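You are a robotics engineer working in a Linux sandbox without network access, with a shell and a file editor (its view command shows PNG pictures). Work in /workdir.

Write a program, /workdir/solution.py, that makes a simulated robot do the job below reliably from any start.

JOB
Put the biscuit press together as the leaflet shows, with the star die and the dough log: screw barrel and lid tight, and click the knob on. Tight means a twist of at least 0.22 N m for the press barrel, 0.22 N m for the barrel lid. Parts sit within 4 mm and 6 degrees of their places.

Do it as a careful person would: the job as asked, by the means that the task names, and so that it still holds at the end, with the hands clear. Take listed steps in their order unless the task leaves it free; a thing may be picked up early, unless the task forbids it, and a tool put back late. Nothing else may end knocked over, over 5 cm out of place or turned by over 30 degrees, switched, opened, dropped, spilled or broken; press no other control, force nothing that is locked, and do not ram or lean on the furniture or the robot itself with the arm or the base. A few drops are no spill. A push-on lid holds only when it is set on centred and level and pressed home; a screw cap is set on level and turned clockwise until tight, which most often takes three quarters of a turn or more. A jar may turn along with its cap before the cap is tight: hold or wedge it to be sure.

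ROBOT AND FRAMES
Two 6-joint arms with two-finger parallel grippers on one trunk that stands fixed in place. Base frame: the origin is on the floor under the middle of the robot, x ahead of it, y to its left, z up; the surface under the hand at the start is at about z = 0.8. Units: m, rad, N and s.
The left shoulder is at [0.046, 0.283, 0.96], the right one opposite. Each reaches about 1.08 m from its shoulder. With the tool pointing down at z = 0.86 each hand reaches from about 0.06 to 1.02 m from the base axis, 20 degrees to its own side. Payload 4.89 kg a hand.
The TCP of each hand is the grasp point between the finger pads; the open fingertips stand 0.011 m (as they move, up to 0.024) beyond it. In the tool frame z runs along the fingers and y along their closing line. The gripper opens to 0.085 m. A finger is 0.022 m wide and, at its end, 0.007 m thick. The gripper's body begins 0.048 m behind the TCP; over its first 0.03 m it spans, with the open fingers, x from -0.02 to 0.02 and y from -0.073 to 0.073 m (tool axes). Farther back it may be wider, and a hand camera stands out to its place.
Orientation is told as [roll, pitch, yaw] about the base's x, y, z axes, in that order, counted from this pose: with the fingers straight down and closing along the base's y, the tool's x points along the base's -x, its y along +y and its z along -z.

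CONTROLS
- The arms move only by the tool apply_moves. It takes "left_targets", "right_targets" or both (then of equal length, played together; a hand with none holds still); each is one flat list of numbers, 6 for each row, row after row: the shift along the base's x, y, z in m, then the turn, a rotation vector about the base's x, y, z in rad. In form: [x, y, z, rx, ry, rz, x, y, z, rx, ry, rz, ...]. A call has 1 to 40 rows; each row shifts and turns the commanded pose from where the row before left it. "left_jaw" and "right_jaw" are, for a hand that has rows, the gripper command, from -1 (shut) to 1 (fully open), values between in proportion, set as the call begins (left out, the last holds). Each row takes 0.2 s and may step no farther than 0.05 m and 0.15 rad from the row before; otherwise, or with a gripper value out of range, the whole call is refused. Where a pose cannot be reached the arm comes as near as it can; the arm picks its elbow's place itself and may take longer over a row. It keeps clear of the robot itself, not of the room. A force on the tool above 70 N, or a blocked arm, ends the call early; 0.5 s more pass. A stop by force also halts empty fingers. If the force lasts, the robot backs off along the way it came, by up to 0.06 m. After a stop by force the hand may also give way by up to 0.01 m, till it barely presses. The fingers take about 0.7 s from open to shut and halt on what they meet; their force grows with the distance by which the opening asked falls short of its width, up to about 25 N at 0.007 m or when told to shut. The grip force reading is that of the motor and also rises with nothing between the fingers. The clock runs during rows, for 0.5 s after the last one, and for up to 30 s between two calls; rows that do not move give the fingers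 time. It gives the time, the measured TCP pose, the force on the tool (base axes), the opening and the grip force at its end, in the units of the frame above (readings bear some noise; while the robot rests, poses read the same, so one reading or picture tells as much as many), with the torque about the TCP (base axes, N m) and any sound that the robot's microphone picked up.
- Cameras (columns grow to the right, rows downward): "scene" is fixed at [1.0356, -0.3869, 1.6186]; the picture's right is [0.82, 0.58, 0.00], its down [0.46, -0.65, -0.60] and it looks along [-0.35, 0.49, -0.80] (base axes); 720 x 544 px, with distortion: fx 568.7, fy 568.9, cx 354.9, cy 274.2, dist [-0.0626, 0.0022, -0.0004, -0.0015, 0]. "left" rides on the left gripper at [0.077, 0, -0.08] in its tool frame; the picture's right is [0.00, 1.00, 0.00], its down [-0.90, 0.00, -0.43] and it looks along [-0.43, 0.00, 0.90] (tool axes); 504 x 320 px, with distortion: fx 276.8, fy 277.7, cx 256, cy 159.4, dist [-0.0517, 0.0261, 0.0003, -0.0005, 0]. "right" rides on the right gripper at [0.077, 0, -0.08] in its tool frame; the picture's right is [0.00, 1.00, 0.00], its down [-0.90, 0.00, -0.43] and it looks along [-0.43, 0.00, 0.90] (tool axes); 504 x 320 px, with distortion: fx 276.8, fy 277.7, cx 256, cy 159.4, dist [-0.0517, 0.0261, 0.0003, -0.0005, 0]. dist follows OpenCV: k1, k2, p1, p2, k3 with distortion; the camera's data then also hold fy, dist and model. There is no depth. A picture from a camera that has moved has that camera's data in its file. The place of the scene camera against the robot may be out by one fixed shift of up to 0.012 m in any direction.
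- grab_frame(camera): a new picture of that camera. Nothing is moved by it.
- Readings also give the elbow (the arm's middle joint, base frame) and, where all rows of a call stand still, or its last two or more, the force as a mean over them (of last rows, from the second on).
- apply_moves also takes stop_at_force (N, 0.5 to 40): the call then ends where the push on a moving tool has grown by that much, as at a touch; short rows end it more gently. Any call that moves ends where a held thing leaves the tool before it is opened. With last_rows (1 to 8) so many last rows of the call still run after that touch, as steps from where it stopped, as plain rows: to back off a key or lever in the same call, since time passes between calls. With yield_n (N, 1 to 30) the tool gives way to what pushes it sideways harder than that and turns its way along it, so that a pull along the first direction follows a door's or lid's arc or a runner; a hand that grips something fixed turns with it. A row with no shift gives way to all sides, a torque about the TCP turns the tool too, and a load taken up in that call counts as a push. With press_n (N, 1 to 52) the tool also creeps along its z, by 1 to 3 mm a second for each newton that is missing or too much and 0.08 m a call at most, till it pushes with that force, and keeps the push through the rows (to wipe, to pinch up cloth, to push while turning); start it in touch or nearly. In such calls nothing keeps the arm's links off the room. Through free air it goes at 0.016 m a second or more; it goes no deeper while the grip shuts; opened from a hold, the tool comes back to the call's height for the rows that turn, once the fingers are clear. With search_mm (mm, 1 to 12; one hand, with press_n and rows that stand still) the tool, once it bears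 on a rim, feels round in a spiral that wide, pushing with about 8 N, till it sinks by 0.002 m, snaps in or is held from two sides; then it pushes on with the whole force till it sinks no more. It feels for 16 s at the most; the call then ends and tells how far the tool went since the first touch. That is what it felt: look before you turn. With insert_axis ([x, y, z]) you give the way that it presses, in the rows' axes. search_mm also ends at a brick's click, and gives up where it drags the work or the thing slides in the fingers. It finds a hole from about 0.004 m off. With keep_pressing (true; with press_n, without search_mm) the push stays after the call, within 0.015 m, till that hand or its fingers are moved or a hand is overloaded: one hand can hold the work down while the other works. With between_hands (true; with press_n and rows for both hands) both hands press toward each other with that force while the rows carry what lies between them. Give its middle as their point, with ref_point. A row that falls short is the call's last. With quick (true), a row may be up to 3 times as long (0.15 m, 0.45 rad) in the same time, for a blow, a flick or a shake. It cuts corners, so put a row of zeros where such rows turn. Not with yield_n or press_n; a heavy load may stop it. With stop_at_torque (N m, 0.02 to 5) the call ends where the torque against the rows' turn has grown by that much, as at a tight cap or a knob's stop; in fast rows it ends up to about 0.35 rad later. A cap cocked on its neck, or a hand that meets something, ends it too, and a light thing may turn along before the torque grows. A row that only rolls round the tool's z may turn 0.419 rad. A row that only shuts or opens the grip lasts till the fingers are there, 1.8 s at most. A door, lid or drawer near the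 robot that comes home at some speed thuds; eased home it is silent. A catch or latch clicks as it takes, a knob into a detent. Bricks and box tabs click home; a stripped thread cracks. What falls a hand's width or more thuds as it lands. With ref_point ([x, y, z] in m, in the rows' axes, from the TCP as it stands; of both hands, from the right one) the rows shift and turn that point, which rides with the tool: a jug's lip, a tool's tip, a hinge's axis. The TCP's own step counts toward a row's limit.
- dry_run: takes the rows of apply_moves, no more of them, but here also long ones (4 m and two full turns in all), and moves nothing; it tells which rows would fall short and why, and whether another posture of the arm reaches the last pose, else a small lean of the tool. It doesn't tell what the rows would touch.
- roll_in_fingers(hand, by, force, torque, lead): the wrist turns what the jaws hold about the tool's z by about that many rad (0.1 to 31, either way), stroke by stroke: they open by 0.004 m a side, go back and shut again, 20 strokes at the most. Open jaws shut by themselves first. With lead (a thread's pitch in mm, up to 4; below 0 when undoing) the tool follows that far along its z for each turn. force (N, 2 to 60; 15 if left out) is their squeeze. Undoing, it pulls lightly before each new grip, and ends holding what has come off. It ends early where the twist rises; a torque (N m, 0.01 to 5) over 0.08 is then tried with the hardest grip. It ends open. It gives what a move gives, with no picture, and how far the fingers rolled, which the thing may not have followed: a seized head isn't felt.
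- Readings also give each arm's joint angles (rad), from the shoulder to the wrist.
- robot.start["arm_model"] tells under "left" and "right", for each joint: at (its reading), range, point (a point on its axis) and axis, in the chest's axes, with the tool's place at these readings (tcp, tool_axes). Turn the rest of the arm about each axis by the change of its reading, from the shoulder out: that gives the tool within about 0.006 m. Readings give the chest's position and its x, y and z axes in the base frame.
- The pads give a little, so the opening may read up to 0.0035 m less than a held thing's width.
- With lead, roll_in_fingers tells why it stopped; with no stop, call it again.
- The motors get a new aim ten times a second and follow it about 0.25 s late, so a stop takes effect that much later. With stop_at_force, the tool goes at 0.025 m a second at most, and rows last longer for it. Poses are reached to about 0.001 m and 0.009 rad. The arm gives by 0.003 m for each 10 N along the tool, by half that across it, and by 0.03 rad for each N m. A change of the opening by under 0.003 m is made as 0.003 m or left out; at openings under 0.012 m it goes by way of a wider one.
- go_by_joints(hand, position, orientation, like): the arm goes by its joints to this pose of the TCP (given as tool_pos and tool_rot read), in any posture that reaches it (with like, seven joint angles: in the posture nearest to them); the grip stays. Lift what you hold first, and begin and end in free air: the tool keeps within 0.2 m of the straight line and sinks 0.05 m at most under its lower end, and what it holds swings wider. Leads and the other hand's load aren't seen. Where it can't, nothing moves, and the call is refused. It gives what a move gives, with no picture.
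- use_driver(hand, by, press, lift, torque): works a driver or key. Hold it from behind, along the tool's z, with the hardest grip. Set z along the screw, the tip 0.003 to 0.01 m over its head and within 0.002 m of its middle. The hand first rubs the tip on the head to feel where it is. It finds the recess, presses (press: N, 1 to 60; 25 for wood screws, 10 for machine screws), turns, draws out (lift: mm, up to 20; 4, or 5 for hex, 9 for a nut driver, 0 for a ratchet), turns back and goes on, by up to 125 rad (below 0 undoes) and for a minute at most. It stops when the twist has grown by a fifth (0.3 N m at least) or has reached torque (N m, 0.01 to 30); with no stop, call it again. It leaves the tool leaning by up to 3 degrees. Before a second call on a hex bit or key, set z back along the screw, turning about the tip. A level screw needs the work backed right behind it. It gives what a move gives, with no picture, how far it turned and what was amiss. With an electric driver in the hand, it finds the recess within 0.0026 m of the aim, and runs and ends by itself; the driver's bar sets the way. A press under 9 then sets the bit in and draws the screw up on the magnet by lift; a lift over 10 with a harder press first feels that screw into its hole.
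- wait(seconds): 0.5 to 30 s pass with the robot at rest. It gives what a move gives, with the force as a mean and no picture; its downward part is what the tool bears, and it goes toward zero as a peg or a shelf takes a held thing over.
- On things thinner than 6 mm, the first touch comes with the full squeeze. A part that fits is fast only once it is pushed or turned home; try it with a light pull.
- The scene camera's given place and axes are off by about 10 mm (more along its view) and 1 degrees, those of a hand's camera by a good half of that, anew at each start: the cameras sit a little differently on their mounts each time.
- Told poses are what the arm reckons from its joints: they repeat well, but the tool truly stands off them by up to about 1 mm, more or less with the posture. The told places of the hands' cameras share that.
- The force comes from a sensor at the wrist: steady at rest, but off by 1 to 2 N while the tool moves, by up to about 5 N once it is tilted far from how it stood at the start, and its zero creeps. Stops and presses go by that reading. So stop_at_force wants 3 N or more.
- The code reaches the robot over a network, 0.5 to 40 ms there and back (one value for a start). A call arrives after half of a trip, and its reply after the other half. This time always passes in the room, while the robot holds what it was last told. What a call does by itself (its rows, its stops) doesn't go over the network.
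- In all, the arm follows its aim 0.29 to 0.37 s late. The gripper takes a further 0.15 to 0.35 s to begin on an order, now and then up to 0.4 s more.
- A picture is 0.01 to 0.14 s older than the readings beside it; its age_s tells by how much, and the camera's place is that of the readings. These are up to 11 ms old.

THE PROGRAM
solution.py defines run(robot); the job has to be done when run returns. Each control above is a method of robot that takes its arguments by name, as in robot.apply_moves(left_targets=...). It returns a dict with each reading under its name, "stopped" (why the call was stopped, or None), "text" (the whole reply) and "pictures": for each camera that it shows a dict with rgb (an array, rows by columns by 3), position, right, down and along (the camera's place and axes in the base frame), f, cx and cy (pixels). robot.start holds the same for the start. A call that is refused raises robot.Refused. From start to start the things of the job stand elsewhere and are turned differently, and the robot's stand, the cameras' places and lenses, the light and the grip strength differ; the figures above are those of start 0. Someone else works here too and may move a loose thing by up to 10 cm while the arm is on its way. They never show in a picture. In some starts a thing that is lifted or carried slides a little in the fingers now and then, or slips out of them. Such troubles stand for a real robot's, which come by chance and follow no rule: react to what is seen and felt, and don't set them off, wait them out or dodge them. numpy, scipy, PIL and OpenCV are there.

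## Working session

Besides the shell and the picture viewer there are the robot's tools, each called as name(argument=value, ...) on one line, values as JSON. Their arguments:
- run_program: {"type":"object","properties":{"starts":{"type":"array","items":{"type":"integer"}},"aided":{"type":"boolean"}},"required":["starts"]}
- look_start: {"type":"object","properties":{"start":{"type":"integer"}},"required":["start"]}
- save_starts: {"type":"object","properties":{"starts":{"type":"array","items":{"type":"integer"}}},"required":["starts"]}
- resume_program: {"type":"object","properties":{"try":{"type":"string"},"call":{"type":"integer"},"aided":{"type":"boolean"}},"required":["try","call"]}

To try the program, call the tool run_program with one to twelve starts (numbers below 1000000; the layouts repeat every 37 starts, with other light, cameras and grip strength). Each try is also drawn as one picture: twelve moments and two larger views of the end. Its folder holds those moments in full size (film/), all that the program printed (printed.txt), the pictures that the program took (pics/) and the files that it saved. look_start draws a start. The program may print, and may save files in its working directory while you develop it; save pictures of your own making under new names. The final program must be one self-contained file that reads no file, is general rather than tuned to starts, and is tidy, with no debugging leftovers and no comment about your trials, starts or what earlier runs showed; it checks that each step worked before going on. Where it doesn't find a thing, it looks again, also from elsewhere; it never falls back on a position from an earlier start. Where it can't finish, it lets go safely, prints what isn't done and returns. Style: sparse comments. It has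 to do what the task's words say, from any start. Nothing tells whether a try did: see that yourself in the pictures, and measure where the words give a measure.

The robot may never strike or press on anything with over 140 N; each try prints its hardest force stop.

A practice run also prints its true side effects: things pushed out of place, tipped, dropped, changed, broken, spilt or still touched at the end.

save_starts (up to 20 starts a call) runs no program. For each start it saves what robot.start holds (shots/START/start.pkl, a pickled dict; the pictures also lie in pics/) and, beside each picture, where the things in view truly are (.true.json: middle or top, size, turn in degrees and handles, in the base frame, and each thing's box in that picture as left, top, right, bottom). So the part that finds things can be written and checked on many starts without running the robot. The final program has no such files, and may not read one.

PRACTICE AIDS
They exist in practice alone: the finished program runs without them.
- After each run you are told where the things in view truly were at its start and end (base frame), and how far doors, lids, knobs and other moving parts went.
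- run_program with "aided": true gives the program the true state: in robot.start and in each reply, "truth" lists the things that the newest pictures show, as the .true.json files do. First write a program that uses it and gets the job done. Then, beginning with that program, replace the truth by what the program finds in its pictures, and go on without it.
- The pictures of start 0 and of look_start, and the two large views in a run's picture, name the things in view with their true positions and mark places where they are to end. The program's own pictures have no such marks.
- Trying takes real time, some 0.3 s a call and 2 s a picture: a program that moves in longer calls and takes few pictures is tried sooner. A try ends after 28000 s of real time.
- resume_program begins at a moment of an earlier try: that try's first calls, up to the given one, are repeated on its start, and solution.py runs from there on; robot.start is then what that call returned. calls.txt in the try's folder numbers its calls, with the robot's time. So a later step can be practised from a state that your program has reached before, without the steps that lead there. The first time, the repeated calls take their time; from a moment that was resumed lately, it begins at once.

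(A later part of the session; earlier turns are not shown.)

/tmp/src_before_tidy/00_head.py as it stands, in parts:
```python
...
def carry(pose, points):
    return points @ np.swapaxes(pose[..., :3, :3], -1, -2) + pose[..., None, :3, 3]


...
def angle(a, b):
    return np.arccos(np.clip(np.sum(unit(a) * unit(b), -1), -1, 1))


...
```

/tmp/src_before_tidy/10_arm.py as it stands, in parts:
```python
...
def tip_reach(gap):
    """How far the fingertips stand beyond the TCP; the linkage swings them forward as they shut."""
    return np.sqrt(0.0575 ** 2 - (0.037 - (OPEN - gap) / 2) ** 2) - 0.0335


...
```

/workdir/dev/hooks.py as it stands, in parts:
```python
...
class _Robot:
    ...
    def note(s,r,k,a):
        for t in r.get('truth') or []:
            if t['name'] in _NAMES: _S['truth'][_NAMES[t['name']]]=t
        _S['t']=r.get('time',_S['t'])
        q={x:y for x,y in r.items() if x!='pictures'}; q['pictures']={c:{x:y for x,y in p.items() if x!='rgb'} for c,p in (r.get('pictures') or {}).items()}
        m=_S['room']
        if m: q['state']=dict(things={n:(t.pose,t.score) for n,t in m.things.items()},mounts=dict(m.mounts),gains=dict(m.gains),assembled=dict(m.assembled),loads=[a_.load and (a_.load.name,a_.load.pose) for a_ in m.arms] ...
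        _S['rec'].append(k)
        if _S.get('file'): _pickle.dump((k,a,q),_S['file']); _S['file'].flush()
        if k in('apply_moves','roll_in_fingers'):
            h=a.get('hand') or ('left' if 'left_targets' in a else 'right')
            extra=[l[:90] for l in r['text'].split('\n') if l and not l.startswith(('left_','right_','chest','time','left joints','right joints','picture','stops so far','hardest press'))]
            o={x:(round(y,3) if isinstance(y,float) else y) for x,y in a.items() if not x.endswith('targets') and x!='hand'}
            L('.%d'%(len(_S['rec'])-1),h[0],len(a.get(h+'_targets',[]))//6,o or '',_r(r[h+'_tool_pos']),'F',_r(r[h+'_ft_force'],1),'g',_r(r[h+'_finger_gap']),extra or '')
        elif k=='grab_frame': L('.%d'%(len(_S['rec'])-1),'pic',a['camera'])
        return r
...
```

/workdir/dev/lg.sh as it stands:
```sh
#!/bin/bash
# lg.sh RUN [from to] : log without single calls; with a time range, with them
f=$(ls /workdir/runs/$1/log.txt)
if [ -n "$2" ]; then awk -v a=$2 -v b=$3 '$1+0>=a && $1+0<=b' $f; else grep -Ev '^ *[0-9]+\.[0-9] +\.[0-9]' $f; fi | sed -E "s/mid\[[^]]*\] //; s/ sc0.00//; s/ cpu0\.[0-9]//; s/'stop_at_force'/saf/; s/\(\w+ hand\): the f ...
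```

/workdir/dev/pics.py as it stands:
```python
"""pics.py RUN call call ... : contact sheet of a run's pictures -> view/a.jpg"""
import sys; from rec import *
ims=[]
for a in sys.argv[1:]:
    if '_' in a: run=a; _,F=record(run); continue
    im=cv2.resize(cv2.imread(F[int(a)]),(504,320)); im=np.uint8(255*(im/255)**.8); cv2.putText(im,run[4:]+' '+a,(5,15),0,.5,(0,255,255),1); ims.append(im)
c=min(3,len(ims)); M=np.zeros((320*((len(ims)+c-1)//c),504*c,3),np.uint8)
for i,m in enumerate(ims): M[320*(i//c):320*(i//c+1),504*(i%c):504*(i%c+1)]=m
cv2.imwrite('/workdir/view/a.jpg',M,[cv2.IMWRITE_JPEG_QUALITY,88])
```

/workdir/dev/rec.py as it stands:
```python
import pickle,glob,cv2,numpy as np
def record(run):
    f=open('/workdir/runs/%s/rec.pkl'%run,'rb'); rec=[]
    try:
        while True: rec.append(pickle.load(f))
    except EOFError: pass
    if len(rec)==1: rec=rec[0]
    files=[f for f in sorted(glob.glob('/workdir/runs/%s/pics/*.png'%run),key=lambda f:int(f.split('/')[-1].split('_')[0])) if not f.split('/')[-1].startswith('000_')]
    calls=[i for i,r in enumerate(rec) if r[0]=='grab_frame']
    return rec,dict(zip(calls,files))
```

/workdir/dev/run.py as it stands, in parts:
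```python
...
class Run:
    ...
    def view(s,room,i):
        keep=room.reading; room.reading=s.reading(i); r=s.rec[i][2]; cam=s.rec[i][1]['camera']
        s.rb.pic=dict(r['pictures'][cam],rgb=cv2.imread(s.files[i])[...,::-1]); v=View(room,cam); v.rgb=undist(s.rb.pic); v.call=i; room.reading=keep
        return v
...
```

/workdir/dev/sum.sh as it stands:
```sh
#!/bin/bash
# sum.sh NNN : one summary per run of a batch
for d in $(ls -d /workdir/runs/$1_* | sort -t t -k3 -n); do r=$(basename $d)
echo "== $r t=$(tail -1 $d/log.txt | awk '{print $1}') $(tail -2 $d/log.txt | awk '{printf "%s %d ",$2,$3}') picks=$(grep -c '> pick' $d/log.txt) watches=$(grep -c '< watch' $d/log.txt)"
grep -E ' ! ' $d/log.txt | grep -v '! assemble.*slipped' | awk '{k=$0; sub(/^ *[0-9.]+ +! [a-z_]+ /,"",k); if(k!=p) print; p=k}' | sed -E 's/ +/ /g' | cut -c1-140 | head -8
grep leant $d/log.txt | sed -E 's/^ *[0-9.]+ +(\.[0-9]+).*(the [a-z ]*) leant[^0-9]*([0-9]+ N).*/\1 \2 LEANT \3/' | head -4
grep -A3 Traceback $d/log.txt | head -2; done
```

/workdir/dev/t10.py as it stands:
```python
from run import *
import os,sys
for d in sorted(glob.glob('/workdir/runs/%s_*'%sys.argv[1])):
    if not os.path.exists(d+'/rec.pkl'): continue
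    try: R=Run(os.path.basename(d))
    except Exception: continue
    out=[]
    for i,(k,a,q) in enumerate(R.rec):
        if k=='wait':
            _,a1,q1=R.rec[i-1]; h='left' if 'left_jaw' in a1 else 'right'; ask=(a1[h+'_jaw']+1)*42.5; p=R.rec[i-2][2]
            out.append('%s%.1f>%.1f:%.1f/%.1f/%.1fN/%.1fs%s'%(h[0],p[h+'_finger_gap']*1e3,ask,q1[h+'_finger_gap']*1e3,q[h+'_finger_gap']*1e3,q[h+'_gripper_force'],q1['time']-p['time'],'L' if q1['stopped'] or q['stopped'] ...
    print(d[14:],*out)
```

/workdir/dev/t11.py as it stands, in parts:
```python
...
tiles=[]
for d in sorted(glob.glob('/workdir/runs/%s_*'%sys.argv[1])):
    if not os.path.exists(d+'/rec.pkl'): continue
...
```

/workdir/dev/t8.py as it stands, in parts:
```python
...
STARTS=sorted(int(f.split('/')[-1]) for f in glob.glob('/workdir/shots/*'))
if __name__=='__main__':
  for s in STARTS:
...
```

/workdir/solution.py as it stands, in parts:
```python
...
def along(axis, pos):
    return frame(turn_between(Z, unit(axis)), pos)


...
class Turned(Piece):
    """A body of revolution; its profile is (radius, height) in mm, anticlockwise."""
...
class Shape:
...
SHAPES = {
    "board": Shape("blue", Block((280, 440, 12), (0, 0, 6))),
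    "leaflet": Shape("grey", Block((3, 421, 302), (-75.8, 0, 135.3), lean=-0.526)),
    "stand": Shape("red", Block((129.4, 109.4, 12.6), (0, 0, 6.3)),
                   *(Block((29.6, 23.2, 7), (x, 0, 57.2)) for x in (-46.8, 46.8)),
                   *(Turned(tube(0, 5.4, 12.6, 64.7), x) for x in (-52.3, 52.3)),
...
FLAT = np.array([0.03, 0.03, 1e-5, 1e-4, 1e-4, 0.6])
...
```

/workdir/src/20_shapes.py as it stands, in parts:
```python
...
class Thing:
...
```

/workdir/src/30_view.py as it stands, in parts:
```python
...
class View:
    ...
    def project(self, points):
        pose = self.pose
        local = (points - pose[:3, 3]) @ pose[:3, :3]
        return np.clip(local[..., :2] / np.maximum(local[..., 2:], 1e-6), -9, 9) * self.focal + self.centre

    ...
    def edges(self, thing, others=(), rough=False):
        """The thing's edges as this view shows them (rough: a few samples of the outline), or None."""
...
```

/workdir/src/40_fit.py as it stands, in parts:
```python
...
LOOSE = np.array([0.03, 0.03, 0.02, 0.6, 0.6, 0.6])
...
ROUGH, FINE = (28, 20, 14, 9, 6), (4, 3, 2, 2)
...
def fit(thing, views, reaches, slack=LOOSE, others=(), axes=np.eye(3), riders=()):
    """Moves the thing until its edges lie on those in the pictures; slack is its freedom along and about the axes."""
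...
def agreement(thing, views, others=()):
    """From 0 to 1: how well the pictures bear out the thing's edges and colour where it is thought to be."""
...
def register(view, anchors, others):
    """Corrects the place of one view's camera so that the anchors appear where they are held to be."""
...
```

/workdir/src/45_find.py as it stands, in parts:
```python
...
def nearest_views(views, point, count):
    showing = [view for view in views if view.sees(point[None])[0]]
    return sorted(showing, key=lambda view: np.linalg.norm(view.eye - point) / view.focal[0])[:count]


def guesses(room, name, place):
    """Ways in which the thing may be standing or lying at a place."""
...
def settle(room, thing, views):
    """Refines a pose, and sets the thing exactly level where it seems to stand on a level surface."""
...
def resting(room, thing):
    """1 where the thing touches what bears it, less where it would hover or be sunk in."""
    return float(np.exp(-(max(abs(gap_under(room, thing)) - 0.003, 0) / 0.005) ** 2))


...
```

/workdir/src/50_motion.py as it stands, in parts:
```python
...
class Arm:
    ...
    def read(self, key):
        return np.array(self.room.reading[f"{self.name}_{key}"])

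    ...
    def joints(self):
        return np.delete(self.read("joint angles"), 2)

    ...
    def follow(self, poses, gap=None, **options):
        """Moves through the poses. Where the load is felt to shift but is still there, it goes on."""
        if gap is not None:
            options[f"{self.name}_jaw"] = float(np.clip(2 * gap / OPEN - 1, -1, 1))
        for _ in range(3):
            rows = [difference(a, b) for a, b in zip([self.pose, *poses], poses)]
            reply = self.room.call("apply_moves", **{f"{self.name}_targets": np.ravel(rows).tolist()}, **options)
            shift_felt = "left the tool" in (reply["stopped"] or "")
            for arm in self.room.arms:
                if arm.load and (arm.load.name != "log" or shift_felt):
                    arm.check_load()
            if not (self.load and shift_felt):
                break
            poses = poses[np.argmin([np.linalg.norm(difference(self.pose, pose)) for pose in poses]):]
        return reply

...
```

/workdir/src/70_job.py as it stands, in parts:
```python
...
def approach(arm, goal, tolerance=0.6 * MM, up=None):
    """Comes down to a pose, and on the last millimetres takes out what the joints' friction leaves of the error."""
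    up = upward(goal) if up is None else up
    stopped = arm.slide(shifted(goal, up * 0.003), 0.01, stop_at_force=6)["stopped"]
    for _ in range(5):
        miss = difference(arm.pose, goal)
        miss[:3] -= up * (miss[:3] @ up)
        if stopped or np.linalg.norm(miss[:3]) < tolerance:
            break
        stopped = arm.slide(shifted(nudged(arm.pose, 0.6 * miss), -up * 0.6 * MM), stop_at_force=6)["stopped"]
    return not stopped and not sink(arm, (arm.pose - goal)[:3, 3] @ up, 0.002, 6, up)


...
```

```bash
cd /workdir; dev/sum.sh 034; python3 dev/t10.py 034
```

```text
== 034_start44 t=1544.7 cpu 217 maxrss 296  picks=8 watches=17
== 034_start45 t=1634.0 cpu 264 maxrss 295  picks=9 watches=18
== 034_start48 t=1704.1 cpu 256 maxrss 301  picks=9 watches=16
 342.9 ! pick the barrel has slipped out of the fingers
== 034_start52 t=1453.7 cpu 204 maxrss 296  picks=7 watches=15
== 034_start53 t=3172.5 cpu 425 maxrss 305  picks=13 watches=23
 229.0 ! pick the die has slipped out of the fingers
 874.7 ! insert the log has slipped out of the fingers
1197.7 ! insert the left arm was stopped on its way: stopped in row 1 (right hand): the held thing left the tool; the commanded pose is now 
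2129.3 ! pick the knob has slipped out of the fingers
2569.4 ! press_knob the knob did not click
== 034_start59 t=1664.3 cpu 218 maxrss 300  picks=9 watches=16
 418.4 ! pick the barrel has slipped out of the fingers
== 034_start68 t=1589.3 cpu 204 maxrss 302  picks=9 watches=17
== 034_start69 t=1565.4 cpu 210 maxrss 296  picks=9 watches=17
== 034_start72 t=1540.3 cpu 213 maxrss 301  picks=9 watches=16
 911.5 ! pick the lid is no longer where it was
== 034_start76 t=1441.6 cpu 186 maxrss 300  picks=8 watches=16
034_start44 r41.2>36.2:36.8/36.8/0.9N/1.0s
034_start45 r41.3>36.5:36.8/36.8/1.3N/1.6s
034_start48 r41.9>36.5:32.0/36.3/1.0N/1.4s r40.3>35.9:36.0/36.0/1.2N/1.5s
034_start52 r41.2>36.1:35.3/35.3/1.8N/1.7s
034_start53 r41.2>36.2:36.7/36.7/1.0N/1.1s r41.2>36.1:35.3/35.3/1.2N/1.0s r41.2>36.3:36.7/36.7/2.0N/1.3s r41.6>36.2:36.0/36.0/1.8N/1.5s
034_start59 r41.6>36.3:35.3/35.3/2.1N/1.3s
034_start68 r41.3>36.1:42.1/34.8/2.3N/1.9sL r40.8>35.9:36.5/36.5/0.9N/1.4s r41.3>36.3:36.7/36.7/1.0N/1.2s
034_start69 r40.3>34.9:34.7/34.7/1.5N/1.3s r41.5>36.4:36.9/36.9/0.9N/1.3s
034_start72 l41.0>36.1:35.3/35.3/2.1N/1.1s
034_start76 r41.3>36.4:36.7/36.7/1.4N/1.3s
```

```bash
cd /workdir; dev/lg.sh 034_start53 | awk '$1>=2085 && $1<=2790' | grep -v "^ [a-z]" | cut -c1-170 | head -60; dev/lg.sh 034_start53 | grep -A14 "^23.*< survey" | cut -c1-120 | head -16;  dev/lg.sh 034_start53 2122 2137 | cut -c1-200; dev/lg.sh 034_start53 1185 1200 | cut -c1-200
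```

```text
2101.3 < locate knob tilt0.0 sc0.67 cpu1.4
2108.3 < plan_move cost3.01 left tilt20 open54 lean-20 hold[6.8 0.0 36.2] cpu3.0
2108.3 > pick knob
2119.7 = pick knob tilt0.0 sc0.67 agree0.59 
2125.1 = pick knob tilt0.0 sc0.67 agree0.42 
2129.3 ! pick the knob has slipped out of the fingers
2129.3 ! assemble the knob has slipped out of the fingers
2135.9 > survey 
2283.1 < survey 
2283.1 > assemble knob
2283.1 > stands_on_press knob
2303.0 = stands_on_press knob tilt1.3 agree0.02 rel[-1.3 -0.5 193.4]
2303.0 = stands_on_press knob tilt0.3 agree0.01 rel[-0.1 -0.2 196.3]
2303.0 = stands_on_press knob tilt0.6 agree0.01 rel[-2.6 -0.0 205.0]
2303.0 < stands_on_press False None | stand tilt0.0 sc0.37 yaw0.0 cpu2.5
2303.0 > locate knob
2328.6 < locate knob tilt2.3 sc0.55 cpu1.3
2336.0 < plan_move cost3.59 left tilt18 open54 lean-20 hold[6.8 0.0 39.2] cpu3.1
2336.0 > pick knob
2346.9 = pick knob tilt0.8 sc0.55 agree0.40 
2352.3 = pick knob tilt0.6 sc0.55 agree0.38 
2355.8 < pick 
2355.8 > insert 
2374.8 < watch 3 views knob tilt3.7 hold[4.8 -0.5 41.0] lean-16.4 sc0.19 cpu1.6
2374.8 < find_mouth [-0.0 0.2] standERRstand tilt0.0 sc0.37 cpu1.7
2396.9 < watch 3 views knob tilt3.0 hold[6.2 0.0 28.6] lean-19.4 sc0.25 cpu2.1
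2396.9 < find_mouth [-0.2 0.4] standERRstand tilt0.0 sc0.37 cpu2.2
2413.2 < watch 3 views knob tilt0.7 hold[5.8 0.4 28.7] lean-18.9 sc0.22 cpu1.6
2413.2 < find_mouth [-0.3 0.4] standERRstand tilt0.0 sc0.37 cpu1.6
2424.6 < draw_back True
2431.2 < draw_back True
2457.2 < watch 3 views knob tilt2.3 hold[7.4 0.3 40.3] lean-20.9 sc0.24 cpu1.7
2457.2 < find_mouth [-0.3 0.4] standERRstand tilt0.0 sc0.37 cpu1.8
2474.5 < watch 3 views knob tilt0.2 hold[7.7 -0.0 39.9] lean-21.3 sc0.19 cpu1.6
2474.5 < find_mouth [-0.3 0.3] standERRstand tilt0.0 sc0.37 cpu1.7
2484.1 > let_go knob tilt0.3 rel[0.8 -0.1 199.7]
2486.8 > stands_on_press knob
2509.4 = stands_on_press knob tilt0.7 agree0.56 rel[1.3 -0.5 198.3]
2509.4 = stands_on_press knob tilt0.7 agree0.56 rel[1.3 -0.5 198.3]
2509.4 = stands_on_press knob tilt0.7 agree0.56 rel[1.3 -0.5 198.3]
2509.4 < stands_on_press True None | stand tilt0.0 sc0.37 yaw0.0 cpu2.4
2509.4 > click 
2523.8 > pinch_rod 
2523.8 = align lid tilt0.0 agree0.47 
2523.8 = align barrel tilt0.0 agree0.27 
2523.8 = align collar tilt0.0 agree0.80 
2523.8 = align piston tilt0.0 agree0.00 
2523.8 = align knob tilt0.0 agree0.06 
2523.8 < align [1.1 -1.9 -0.0]
2536.9 > press_knob 
2569.4 ! press_knob the knob did not click
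2574.5 ! click the knob did not click
2574.5 ! assemble the knob did not click
2586.7 > survey 
2727.4 < survey 
2727.4 > assemble knob
2727.4 > click 
2736.7 > pinch_rod 
2736.7 = align lid tilt0.0 agree0.47 
2736.7 = align barrel tilt0.0 agree0.29 
2122.7 .722 l 4 {saf: 6} [916.6 86.9 851.6] F [1.0 0.4 -1.5] g 54.4 
2123.8 .723 l 2 {saf: 6} [916.3 87.8 851.2] F [1.1 0.1 -1.5] g 54.4 
2125.1 .724 l 3 {saf: 6} [916.2 87.7 848.3] F [1.1 0.3 -1.3] g 54.4 
2125.1 .725 pic left
2125.1 = pick knob tilt0.0 sc0.67 agree0.42 
2127.3 .726 l 2 {'left_jaw': -1.0} [916.1 87.7 848.5] F [1.1 0.4 -1.5] g 37.6 
2129.3 .727 l 6 [915.9 87.4 890.1] F [1.2 0.4 -1.5] g 25.9 ['stopped in row 6 (left hand): the held thing left the tool; the commanded pose is now the ']
2129.3 ! pick the knob has slipped out of the fingers
2129.3 ! assemble the knob has slipped out of the fingers
2135.9 .728 l 29 [359.3 459.4 1240.0] F [0.7 1.1 -1.2] g 0.0 
2135.9 > survey 
2135.9 .729 pic scene
1189.3 .393 l 25 [753.3 22.5 1067.4] F [1.4 -0.5 -2.0] g 61.6 
1189.3 .394 pic left
1189.3 .395 pic right
1194.6 .396 l 22 [359.7 459.9 1240.2] F [-0.5 0.2 -0.7] g 61.6 
1194.6 .397 pic right
1194.6 < watch 3 views log tilt2.6 hold[-0.1 -0.2 51.4] lean2.4 sc0.55 cpu1.9
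1194.6 < find_mouth [0.0 0.0] standERRstand tilt0.0 sc0.38 cpu1.9
1196.7 .398 r 2 [834.8 -46.8 1032.3] F [0.2 -0.5 -0.4] g 36.4 ['right hand out of reach, approached as far as the arm can: row 1 (row 1: joint 3 at its en']
1196.7 .399 pic right
1197.7 .400 l 25 [380.3 457.5 1245.0] F [-0.9 0.0 -0.8] g 61.6 ['stopped in row 1 (right hand): the held thing left the tool; the commanded pose is now the']
1197.7 .401 pic right
1197.7 ! insert the left arm was stopped on its way: stopped in row 1 (right hand): the held thing left the tool; the commanded pose is now the measured one
1197.7 ! assemble the left arm was stopped on its way: stopped in row 1 (right hand): the held thing left the tool; the commanded pose is now the measured one
1199.1 .402 l 3 [360.3 460.1 1239.8] F [-0.7 -0.2 -1.0] g 61.6 
1199.1 > set_down 
```

View /workdir/runs/034_start53/film.png

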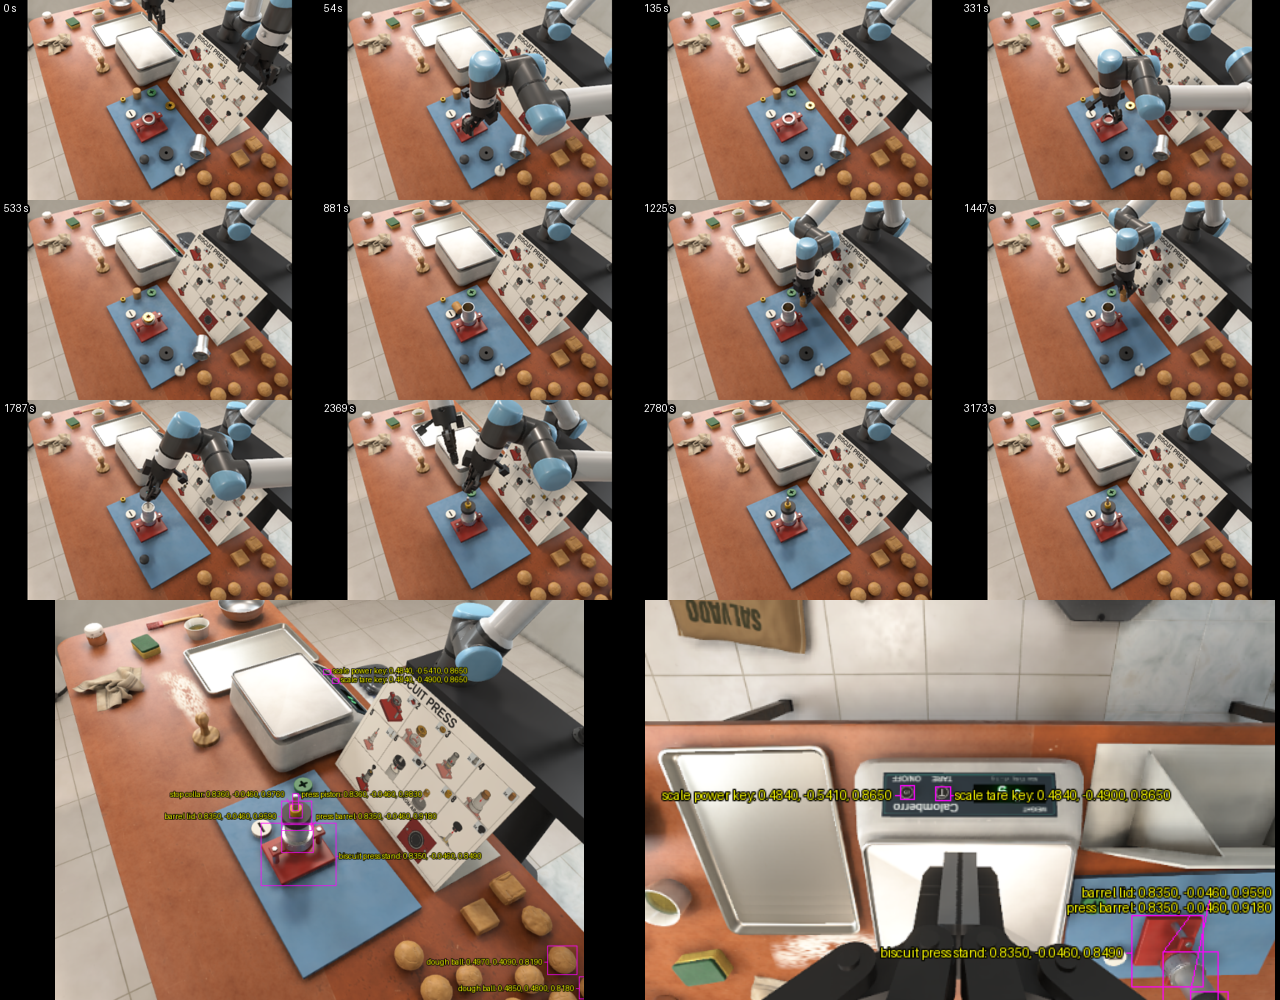

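```bash
cd /workdir; dev/lg.sh 034_start53 2509 2590 | grep -v "= " | cut -c1-170; ls runs/034_start53/pics | awk -F_ '$1>0' | tail -0; dev/lg.sh 034_start53 2355 2510 | grep pic | awk '{printf "%s ",$2}'
```

```text
2509.4 .864 r 8 [822.1 -67.7 1090.7] F [-0.1 0.0 -1.2] g 35.3 
2509.4 .865 pic right
2509.4 < stands_on_press True None | stand tilt0.0 sc0.37 yaw0.0 cpu2.4
2509.4 > click 
2517.3 .866 r 25 [360.0 -459.1 1239.2] F [0.3 0.7 0.0] g 35.3 
2523.8 .867 l 27 {'left_jaw': -0.2} [847.0 29.0 1003.9] F [4.0 1.6 -2.1] g 34.0 
2523.8 > pinch_rod 
2523.8 .868 pic left
2523.8 < align [1.1 -1.9 -0.0]
2526.4 .869 l 8 {saf: 5} [841.8 -7.5 994.4] F [4.2 2.0 -2.2] g 34.0 
2528.3 .870 l 6 {saf: 5} [837.8 -32.4 992.2] F [3.9 1.8 -2.2] g 34.0 
2531.9 .871 l 18 {saf: 3} [838.1 -32.5 980.9] F [4.1 2.0 -1.0] g 34.0 ['stopped in row 16 
2533.0 .872 l 2 [837.3 -31.2 997.5] F [4.0 1.7 -2.4] g 34.0 
2534.1 .873 l 2 [838.2 -32.0 997.5] F [3.8 1.6 -2.2] g 34.0 
2535.8 .874 l 2 {'left_jaw': -1.0} [837.8 -32.5 997.8] F [4.1 1.6 -1.8] g 9.5 
2536.9 .875 l 2 [837.8 -32.5 1000.7] F [3.9 1.7 -3.4] g 9.5 
2536.9 > press_knob 
2542.9 .876 r 25 {'right_jaw': -1.0} [820.0 -49.1 1089.5] F [0.5 -0.4 0.4] g 0.0 
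2544.5 .877 r 3 {saf: 6} [820.3 -49.7 1073.6] F [-0.8 -0.1 5.2] g 0.0 
2545.9 .878 r 4 {saf: 6} [819.6 -49.9 1073.0] F [-0.2 -0.2 2.4] g 0.0 ['stopped in row 4 
2547.4 .879 r 12 {saf: 3} [819.5 -50.0 1071.8] F [0.0 -0.1 1.6] g 0.0 ['stopped in row 5 
2548.7 .880 r 3 [819.4 -50.0 1071.3] F [-0.5 -0.3 2.3] g 0.0 
2550.0 .881 r 3 [819.5 -49.4 1071.1] F [-0.6 -0.4 4.8] g 0.0 
2551.3 .882 r 3 [819.1 -49.8 1070.9] F [-1.2 -1.1 7.8] g 0.0 
2552.6 .883 r 3 [819.4 -50.2 1070.7] F [-1.8 -0.6 9.8] g 0.0 
2553.9 .884 r 3 [819.3 -49.8 1070.6] F [-2.3 -1.4 11.1] g 0.0 
2555.2 .885 r 3 [819.1 -50.0 1070.5] F [-2.8 -1.6 14.9] g 0.0 
2556.5 .886 r 3 [819.2 -49.8 1070.4] F [-3.1 -1.9 16.3] g 0.0 
2557.8 .887 r 3 [818.5 -50.1 1070.3] F [-4.1 -1.8 19.1] g 0.0 
2559.0 .888 r 3 [818.6 -50.0 1070.3] F [-4.3 -1.9 20.5] g 0.0 
2560.3 .889 r 3 [818.7 -50.0 1070.2] F [-4.8 -1.8 22.0] g 0.0 
2561.6 .890 r 3 [818.5 -50.0 1070.1] F [-5.2 -2.3 25.1] g 0.0 
2562.9 .891 r 3 [818.2 -49.9 1070.0] F [-6.5 -2.8 27.2] g 0.0 
2564.2 .892 r 3 [817.6 -50.0 1069.8] F [-7.5 -2.8 29.9] g 0.0 
2565.5 .893 r 3 [817.6 -50.2 1069.7] F [-8.6 -2.6 31.8] g 0.0 
2566.8 .894 r 3 [817.3 -50.3 1069.5] F [-9.0 -3.0 33.4] g 0.0 
2568.1 .895 r 3 [816.7 -50.0 1069.1] F [-11.1 -3.7 36.1] g 0.0 
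2569.4 .896 r 3 [823.1 -49.1 1072.6] F [-0.1 -0.4 -0.2] g 0.0 
2569.4 ! press_knob the knob did not click
2570.5 .897 l 2 [838.1 -32.2 997.4] F [4.0 1.7 -1.5] g 9.5 ['heard: thud']
2572.2 .898 l 2 {'left_jaw': 0.082} [838.1 -32.3 997.2] F [3.9 1.7 -2.2] g 46.4 ['heard: thud, thud, thud, thud']
2574.5 .899 l 8 [847.0 28.4 1004.4] F [3.8 1.5 -2.0] g 46.4 
2574.5 ! click the knob did not click
2574.5 ! assemble the knob did not click
2580.7 .900 l 27 [359.8 459.7 1240.3] F [0.6 1.4 -0.3] g 46.4 
2586.7 .901 r 26 [360.4 -459.8 1240.0] F [0.2 -0.2 0.0] g 0.0 
2586.7 > survey 
2586.7 .902 pic scene
< .800 .802 .804 .805 .808 .810 .812 .813 .816 .818 .820 .821 .836 .838 .841 .842 .845 .847 .849 .850 .861 .863 .865 
```

```bash
cd /workdir/dev; cat > t14.py <<'E'
from run import *
import os,sys
for d in sorted(glob.glob('/workdir/runs/%s_*'%sys.argv[1])):
    R=Run(os.path.basename(d)); lines=open(d+'/log.txt').read().split('\n')
    k=next((i for i,l in enumerate(lines) if '> press_knob' in l),None)
    if k is None: continue
    calls=[]
    for l in lines[k+1:]:
        w=l.split()
        if not w[1].startswith('.'): break
        calls.append(int(w[1][1:]))
    h='left' if 'left_targets' in R.rec[calls[0]][1] else 'right'
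    rows=[c for c in calls if len(R.rec[c][1].get(h+'_targets',[]))==18 and 'stop_at_force' not in R.rec[c][1] and abs(R.rec[c][1][h+'_targets'][2]+.0015)<1e-5]
    room=R.room(rows[0]-1); arm=room.arms[h=='right']; p=arm.pose
    tips=carry(p,np.array([(x,0,tip_reach(0)) for x in (-.011,0,.011)])); tip=tips[np.argmin(tips[:,2])] if abs(tips[0,2]-tips[2,2])>.001 else tips[1]
    rel=tip-room.things['stand'].foot
    f=R.rec[rows[-1]-1][2][h+'_ft_force']; f0=R.rec[calls[0]][2][h+'_ft_force']
    print(d[14:],h[0],'x%.2f tilt%.0f'%(p[0,3],np.degrees(angle(p[:3,2],-Z))),'tip',np.round(rel*1000,1),'n',len(rows),'F',np.round(np.subtract(f,f0),0),'snap' in R.rec[rows[-1]][2]['text'],'q',np.round(arm.joints[2],2))
E
python3 t14.py '03[234]'; python3 pics.py 034_start53 861 863 865 868 847 849
```

```text
032_start10 l x0.70 tilt0 tip [  0.9  -0.  229.3] n 8 F [ 1. -1. 15.] True q 1.02
032_start13 r x0.70 tilt10 tip [-17.7 -10.4 227.9] n 9 F [-4. -2. 14.] True q 0.79
032_start21 l x0.75 tilt10 tip [-18.2  10.5 227.6] n 7 F [-1.  1. 11.] True q 0.88
032_start23 r x0.73 tilt0 tip [ -0.3  -0.3 229.5] n 9 F [-2. -0. 17.] True q 0.74
032_start24 r x0.66 tilt0 tip [ 4.000e-01 -2.000e-01  2.301e+02] n 9 F [-1. -1. 18.] True q 0.63
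032_start26 r x0.71 tilt0 tip [ 1.000e-01 -4.000e-01  2.298e+02] n 8 F [-1. -0. 16.] True q 0.92
032_start27 l x0.75 tilt10 tip [-18.   10.7 227.4] n 8 F [-3.  2. 14.] True q 0.86
032_start28 r x0.61 tilt0 tip [ 1.000e-01 -0.000e+00  2.294e+02] n 8 F [-1. -0. 16.] True q 1.14
032_start34 r x0.80 tilt10 tip [-17.7  -9.9 227.9] n 8 F [-4. -2. 12.] True q 0.63
033_start29 r x0.70 tilt10 tip [-17.7 -10.2 228.8] n 10 F [-4. -3. 15.] True q 0.78
033_start32 l x0.66 tilt0 tip [1.000e-01 2.000e-01 2.298e+02] n 8 F [-1.  0. 16.] True q 0.78
033_start33 r x0.67 tilt0 tip [1.000e-01 2.000e-01 2.294e+02] n 9 F [-2. -1. 18.] True q 0.97
033_start35 r x0.71 tilt0 tip [ 4.000e-01 -1.000e-01  2.295e+02] n 8 F [-1. -1. 17.] True q 0.76
033_start36 l x0.71 tilt0 tip [2.000e-01 5.000e-01 2.291e+02] n 9 F [-1.  0. 17.] True q 0.51
033_start37 r x0.66 tilt0 tip [  0.5   0.3 229.6] n 8 F [ 0. -1. 16.] True q 0.98
033_start39 r x0.70 tilt10 tip [-17.3 -10.1 227.7] n 7 F [-2. -1. 12.] True q 0.79
033_start43 r x0.75 tilt10 tip [-18.5 -10.6 227.6] n 8 F [-2. -1. 14.] True q 0.74
033_start51 r x0.75 tilt10 tip [-18.  -10.1 228. ] n 7 F [-2. -1. 10.] True q 0.9
034_start44 l x0.65 tilt0 tip [ -0.4  -0.5 230.9] n 8 F [-2. -0. 16.] True q 0.97
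034_start45 l x0.70 tilt10 tip [-17.8  10.4 227.3] n 8 F [-3.  2. 13.] True q 0.91
034_start48 r x0.69 tilt0 tip [ 1.000e-01 -1.000e-01  2.293e+02] n 9 F [-1. -0. 18.] True q 0.87
034_start52 r x0.71 tilt0 tip [-0.000e+00  1.000e-01  2.291e+02] n 8 F [-1.  1. 16.] True q 0.9
034_start53 r x0.82 tilt11 tip [-20.6  -5.8 234.4] n 16 F [-10.  -3.  33.] False q 0.7
034_start59 r x0.75 tilt10 tip [-17.9 -10.4 228.1] n 8 F [-4. -1. 13.] True q 0.9
034_start68 l x0.71 tilt0 tip [-2.000e-01  1.000e-01  2.294e+02] n 9 F [-1.  0. 18.] True q 0.51
034_start69 l x0.66 tilt0 tip [ -0.    0.3 228.8] n 9 F [-0.  1. 18.] True q 0.79
034_start72 r x0.71 tilt0 tip [-1.00e-01 -0.00e+00  2.29e+02] n 9 F [-2. -1. 17.] True q 0.78
034_start76 r x0.70 tilt10 tip [-17.9 -10.3 228. ] n 7 F [-3. -2. 12.] True q 0.79
```

View /workdir/view/a.jpg

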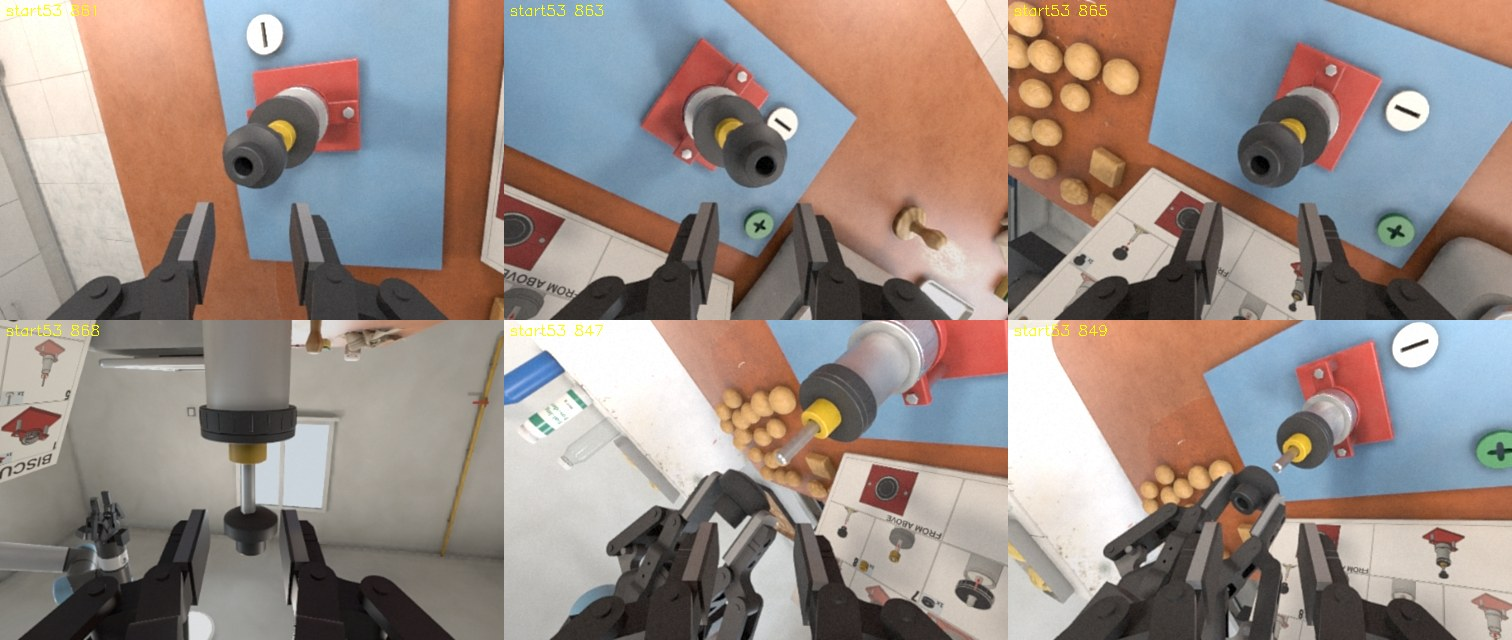

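```bash
cd /workdir/dev; ./lg.sh 034_start53 2303 2353 | grep pic | awk '{printf "%s ",$2}'; cat > t15.py <<'E'
from run import *
import sys
R=Run(sys.argv[1]); name=sys.argv[2]; calls=[int(c) for c in sys.argv[3:]]
room=R.room(calls[-1]); views=[R.view(room,c) for c in calls]; before=room.things[name]; print('before',np.round(before.middle*1000,1),np.round(before.axis,2),before.score)
place=before.middle; views=nearest_views(views,place,5)
tries=[fit(Thing(name,p),views[:4],ROUGH+FINE[:1],LOOSE) for p in guesses(room,name,place)]
for t in tries:
    a=agreement(t,views[:4]); s=settle(room,Thing(name,t.pose),views); print(np.round(t.axis,2),'%.2f'%a,'->',np.round(s.middle*1000,1),np.round(s.axis,2),'%.2f rest%.2f'%(s.score,resting(room,s)))
tiles=[]
for v in views:
    c=np.int32(v.project(place[None])[0]); im=np.pad(v.rgb,((80,80),(80,80),(0,0)))[c[1]+20:c[1]+140,c[0]+20:c[0]+140]; tiles.append(cv2.resize(im,(360,360),interpolation=cv2.INTER_CUBIC))
cv2.imwrite('../view/a.jpg',np.hstack(tiles)[...,::-1])
E
```

```text
.779 .782 .784 .786 > .789 .791 = .796 = 
```

```bash
cd /workdir/dev; python3 t15.py 034_start53 knob 782 784 786
```

```text
before [929.1 161.3 814.7] [-0.03  0.    1.  ] 0.6238885760970292
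[ 0.06 -0.1   0.99] 0.51 -> [928.6 161.2 815.5] [ 0.02 -0.04  1.  ] 0.55 rest1.00
[-0.42  0.28 -0.86] 0.15 -> [931.4 159.5 826.2] [-0.43  0.27 -0.86] 0.15 rest0.98
[ 0.95 -0.07  0.29] 0.17 -> [926.6 161.4 822.3] [ 0.94 -0.05  0.33] 0.15 rest0.71
[0.67 0.64 0.37] 0.09 -> [928.1 159.7 821.5] [0.61 0.7  0.36] 0.12 rest0.73
[0.06 0.74 0.67] 0.16 -> [928.7 159.2 820.4] [-0.02  0.75  0.66] 0.18 rest0.70
[-0.71  0.57  0.42] 0.14 -> [931.6 158.6 819.6] [-0.68  0.57  0.46] 0.13 rest0.71
[-0.86  0.1   0.51] 0.20 -> [931.  161.  822.6] [-0.84  0.11  0.53] 0.21 rest0.70
[-0.55 -0.51  0.66] 0.19 -> [930.  162.4 822.3] [-0.57 -0.54  0.62] 0.21 rest0.71
[-0.06 -1.    0.04] 0.23 -> [929.1 165.1 822. ] [-0.06 -1.    0.04] 0.24 rest0.71
[ 0.64 -0.51  0.58] 0.15 -> [927.3 162.  821.4] [ 0.65 -0.39  0.66] 0.22 rest0.73
```

View /workdir/view/a.jpg

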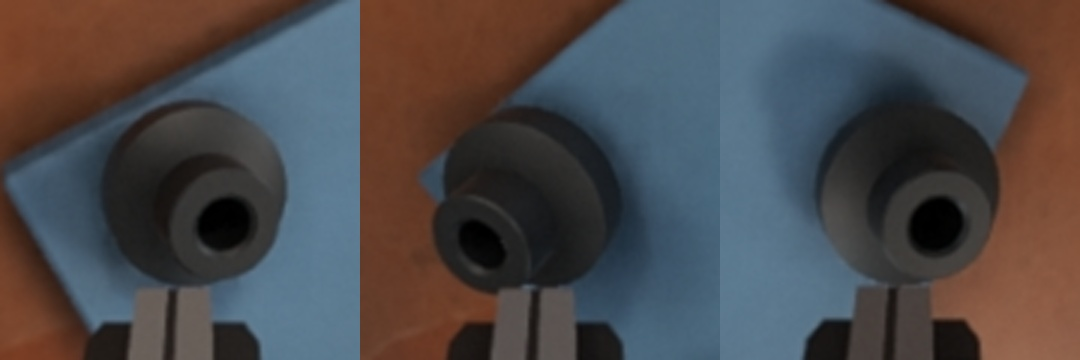

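```bash
cd /workdir/dev; cat > t16.py <<'E'
from run import *
import os
def crop(v,things,centre,half=32,k=7):
    c=v.project(centre[None])[0]; o=np.int32(c)-half
    im=cv2.resize(np.pad(v.rgb,((80,80),(80,80),(0,0)))[o[1]+80:o[1]+80+2*half,o[0]+80:o[0]+80+2*half],None,fx=k,fy=k,interpolation=cv2.INTER_CUBIC)
    im=np.uint8(255*(im/255.)**.6)
    for t in things:
        e=v.edges(t)
        if e:
            for p in e.pixels: cv2.circle(im,np.int32((p-o+.5)*k-.5),1,(255,0,0),-1)
    return im
if __name__=='__main__':
    tiles=[]
    for name in '033_start37','033_start29','032_start26':
        R=Run(name); lines=open('/workdir/runs/%s/log.txt'%name).read().split('\n'); k=next(i for i,l in enumerate(lines) if '> pinch_rod' in l); c=int(lines[k+1].split()[1][1:])
        room=R.room(c); v=R.view(room,c); t=room.things['knob']; print(room.truth['knob']) if not tiles else 0
        register(v,[room.things['lid'],room.things['collar']],room.things.values())
        tiles.append(crop(v,[t,room.things['collar']],t.middle,40,6))
    cv2.imwrite('../view/a.jpg',np.hstack(tiles)[...,::-1])
E
python3 t16.py
```

```text
{'name': 'press knob', 'centre': [0.661, 0.019, 1.025], 'size': [0.038, 0.038, 0.029], 'yaw': 8.0, 'tilt': 0, 'foot_top_z': [1.01, 1.039]}
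```

View /workdir/view/a.jpg

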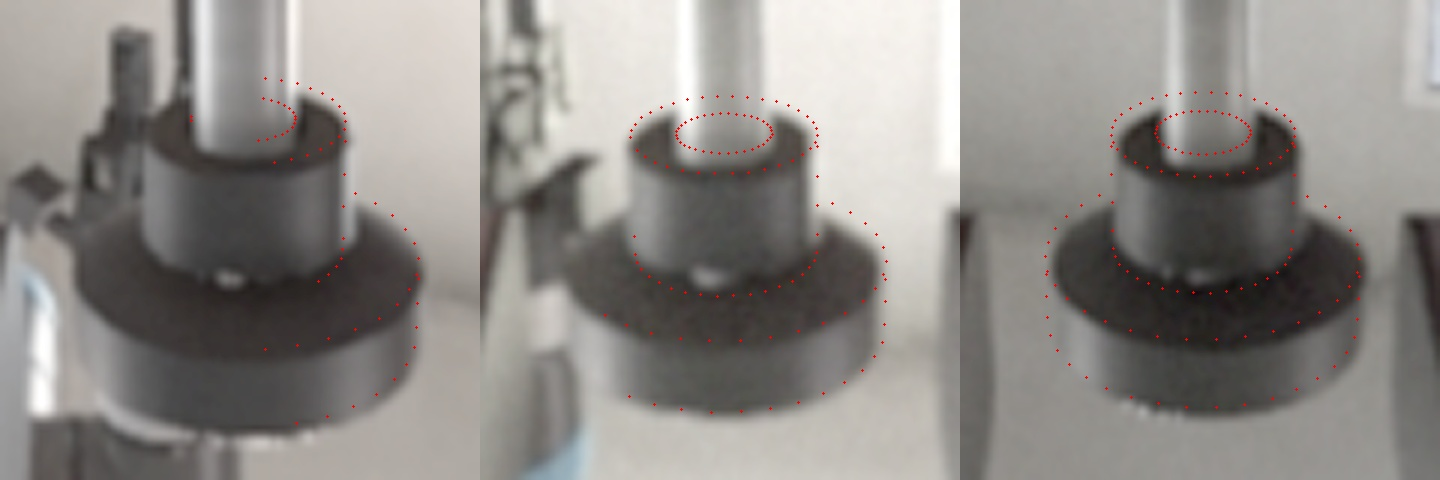

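```bash
cd /workdir/dev; cat > t17.py <<'E'
from run import *
from t16 import crop
import solution
def shape(p):
    rs,h1,rc,h2,h3,rt,H,rh=p
    return Shape("black", Turned([(rh,0),(rs,0),(rs,h1),(rc,h2),(rc,h3),(rt,H),(0,H),(0,11),(rh,11)]))
sets=[]
R=Run('034_start53')
room=R.room(786); sets.append(([R.view(room,c) for c in (782,784,786)],along(-Z,(.9286,.1612,.812+.029)),[t for n,t in room.things.items() if n!='knob'],np.array([.03,.03,1e-3,.02,.02,.6])))
room=R.room(868); vs=[R.view(room,c) for c in (861,863,865,868)]
for v in vs: register(v,[room.things['lid'],room.things['collar']],room.things.values())
sets.append((vs,along(-Z,room.things['stand'].foot+Z*(.208+.029)),[],np.array([.03,.03,.003,.02,.02,.6])))
for name in '033_start37','033_start29','032_start26','034_start44':
    R=Run(name); lines=open('/workdir/runs/%s/log.txt'%name).read().split('\n')
    pics=lambda k,n:[int(l.split()[1][1:]) for l in lines[k:] if ' pic ' in l and l.split()[2]=='pic'][:n]
    k=next(i for i,l in enumerate(lines) if '> locate knob' in l); cs=pics(k,3); room=R.room(cs[-1]+1)
    sets.append(([R.view(room,c) for c in cs],room.things['knob'].pose,[],FLAT))
    k=next(i for i,l in enumerate(lines) if '> stands_on_press knob' in l); cs=pics(k,4); room=R.room(cs[-1]); vs=[R.view(room,c) for c in cs]
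    for v in vs: register(v,[room.things['lid'],room.things['collar']],room.things.values())
    sets.append((vs,room.things['knob'].pose,[room.things['piston']],np.array([.003,.003,.001,.02,.02,.001])))
def score(sh):
    SHAPES['knob']=sh; out=[]
    for vs,pose,oth,sl in sets:
        t=fit(Thing('knob',pose),vs,(6,)*0+FINE,sl,oth); out.append(agreement(t,vs,oth))
    return np.array(out)
print('old',np.round(score(SHAPES['knob']),2))
p=np.array([10.7,12.5,18.8,17,24.7,11,29.2,5.5]); w=np.r_[2,2,np.ones(8)]; best=score(shape(p))@w
for d in 1.5,.8,.4:
    for i in range(8):
        for s in d,-d:
            while True:
                q=p.copy(); q[i]+=s*(.4 if i in(0,2,6,7) else 1); sc=score(shape(q))@w
                if sc<=best: break
                p,best=q,sc
print(np.round(p,1),np.round(score(shape(p)),2))
tiles=[]
for si,vi in (0,1),(1,3),(2,0),(3,3):
    vs,pose,oth,sl=sets[si]; t=fit(Thing('knob',pose),vs,FINE,sl,oth); tiles.append(crop(vs[vi],[t],t.middle,45,4))
cv2.imwrite('../view/a.jpg',np.hstack(tiles)[...,::-1])
E
cat load.py; sed -i '/^import solution/d' t17.py; python3 t17.py
```

```text
"""from load import * : the program's names, for offline work"""
import glob as _g
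for _f in sorted(_g.glob('/workdir/src/*.py')): exec(compile(open(_f).read(),_f,'exec'))
old [0.45 0.41 0.7  0.57 0.53 0.54 0.54 0.51 0.55 0.63]
[10.7 11.7 18.8 15.9 24.7 14.  28.4  5.3] [0.48 0.43 0.81 0.62 0.63 0.61 0.6  0.58 0.59 0.68]
```

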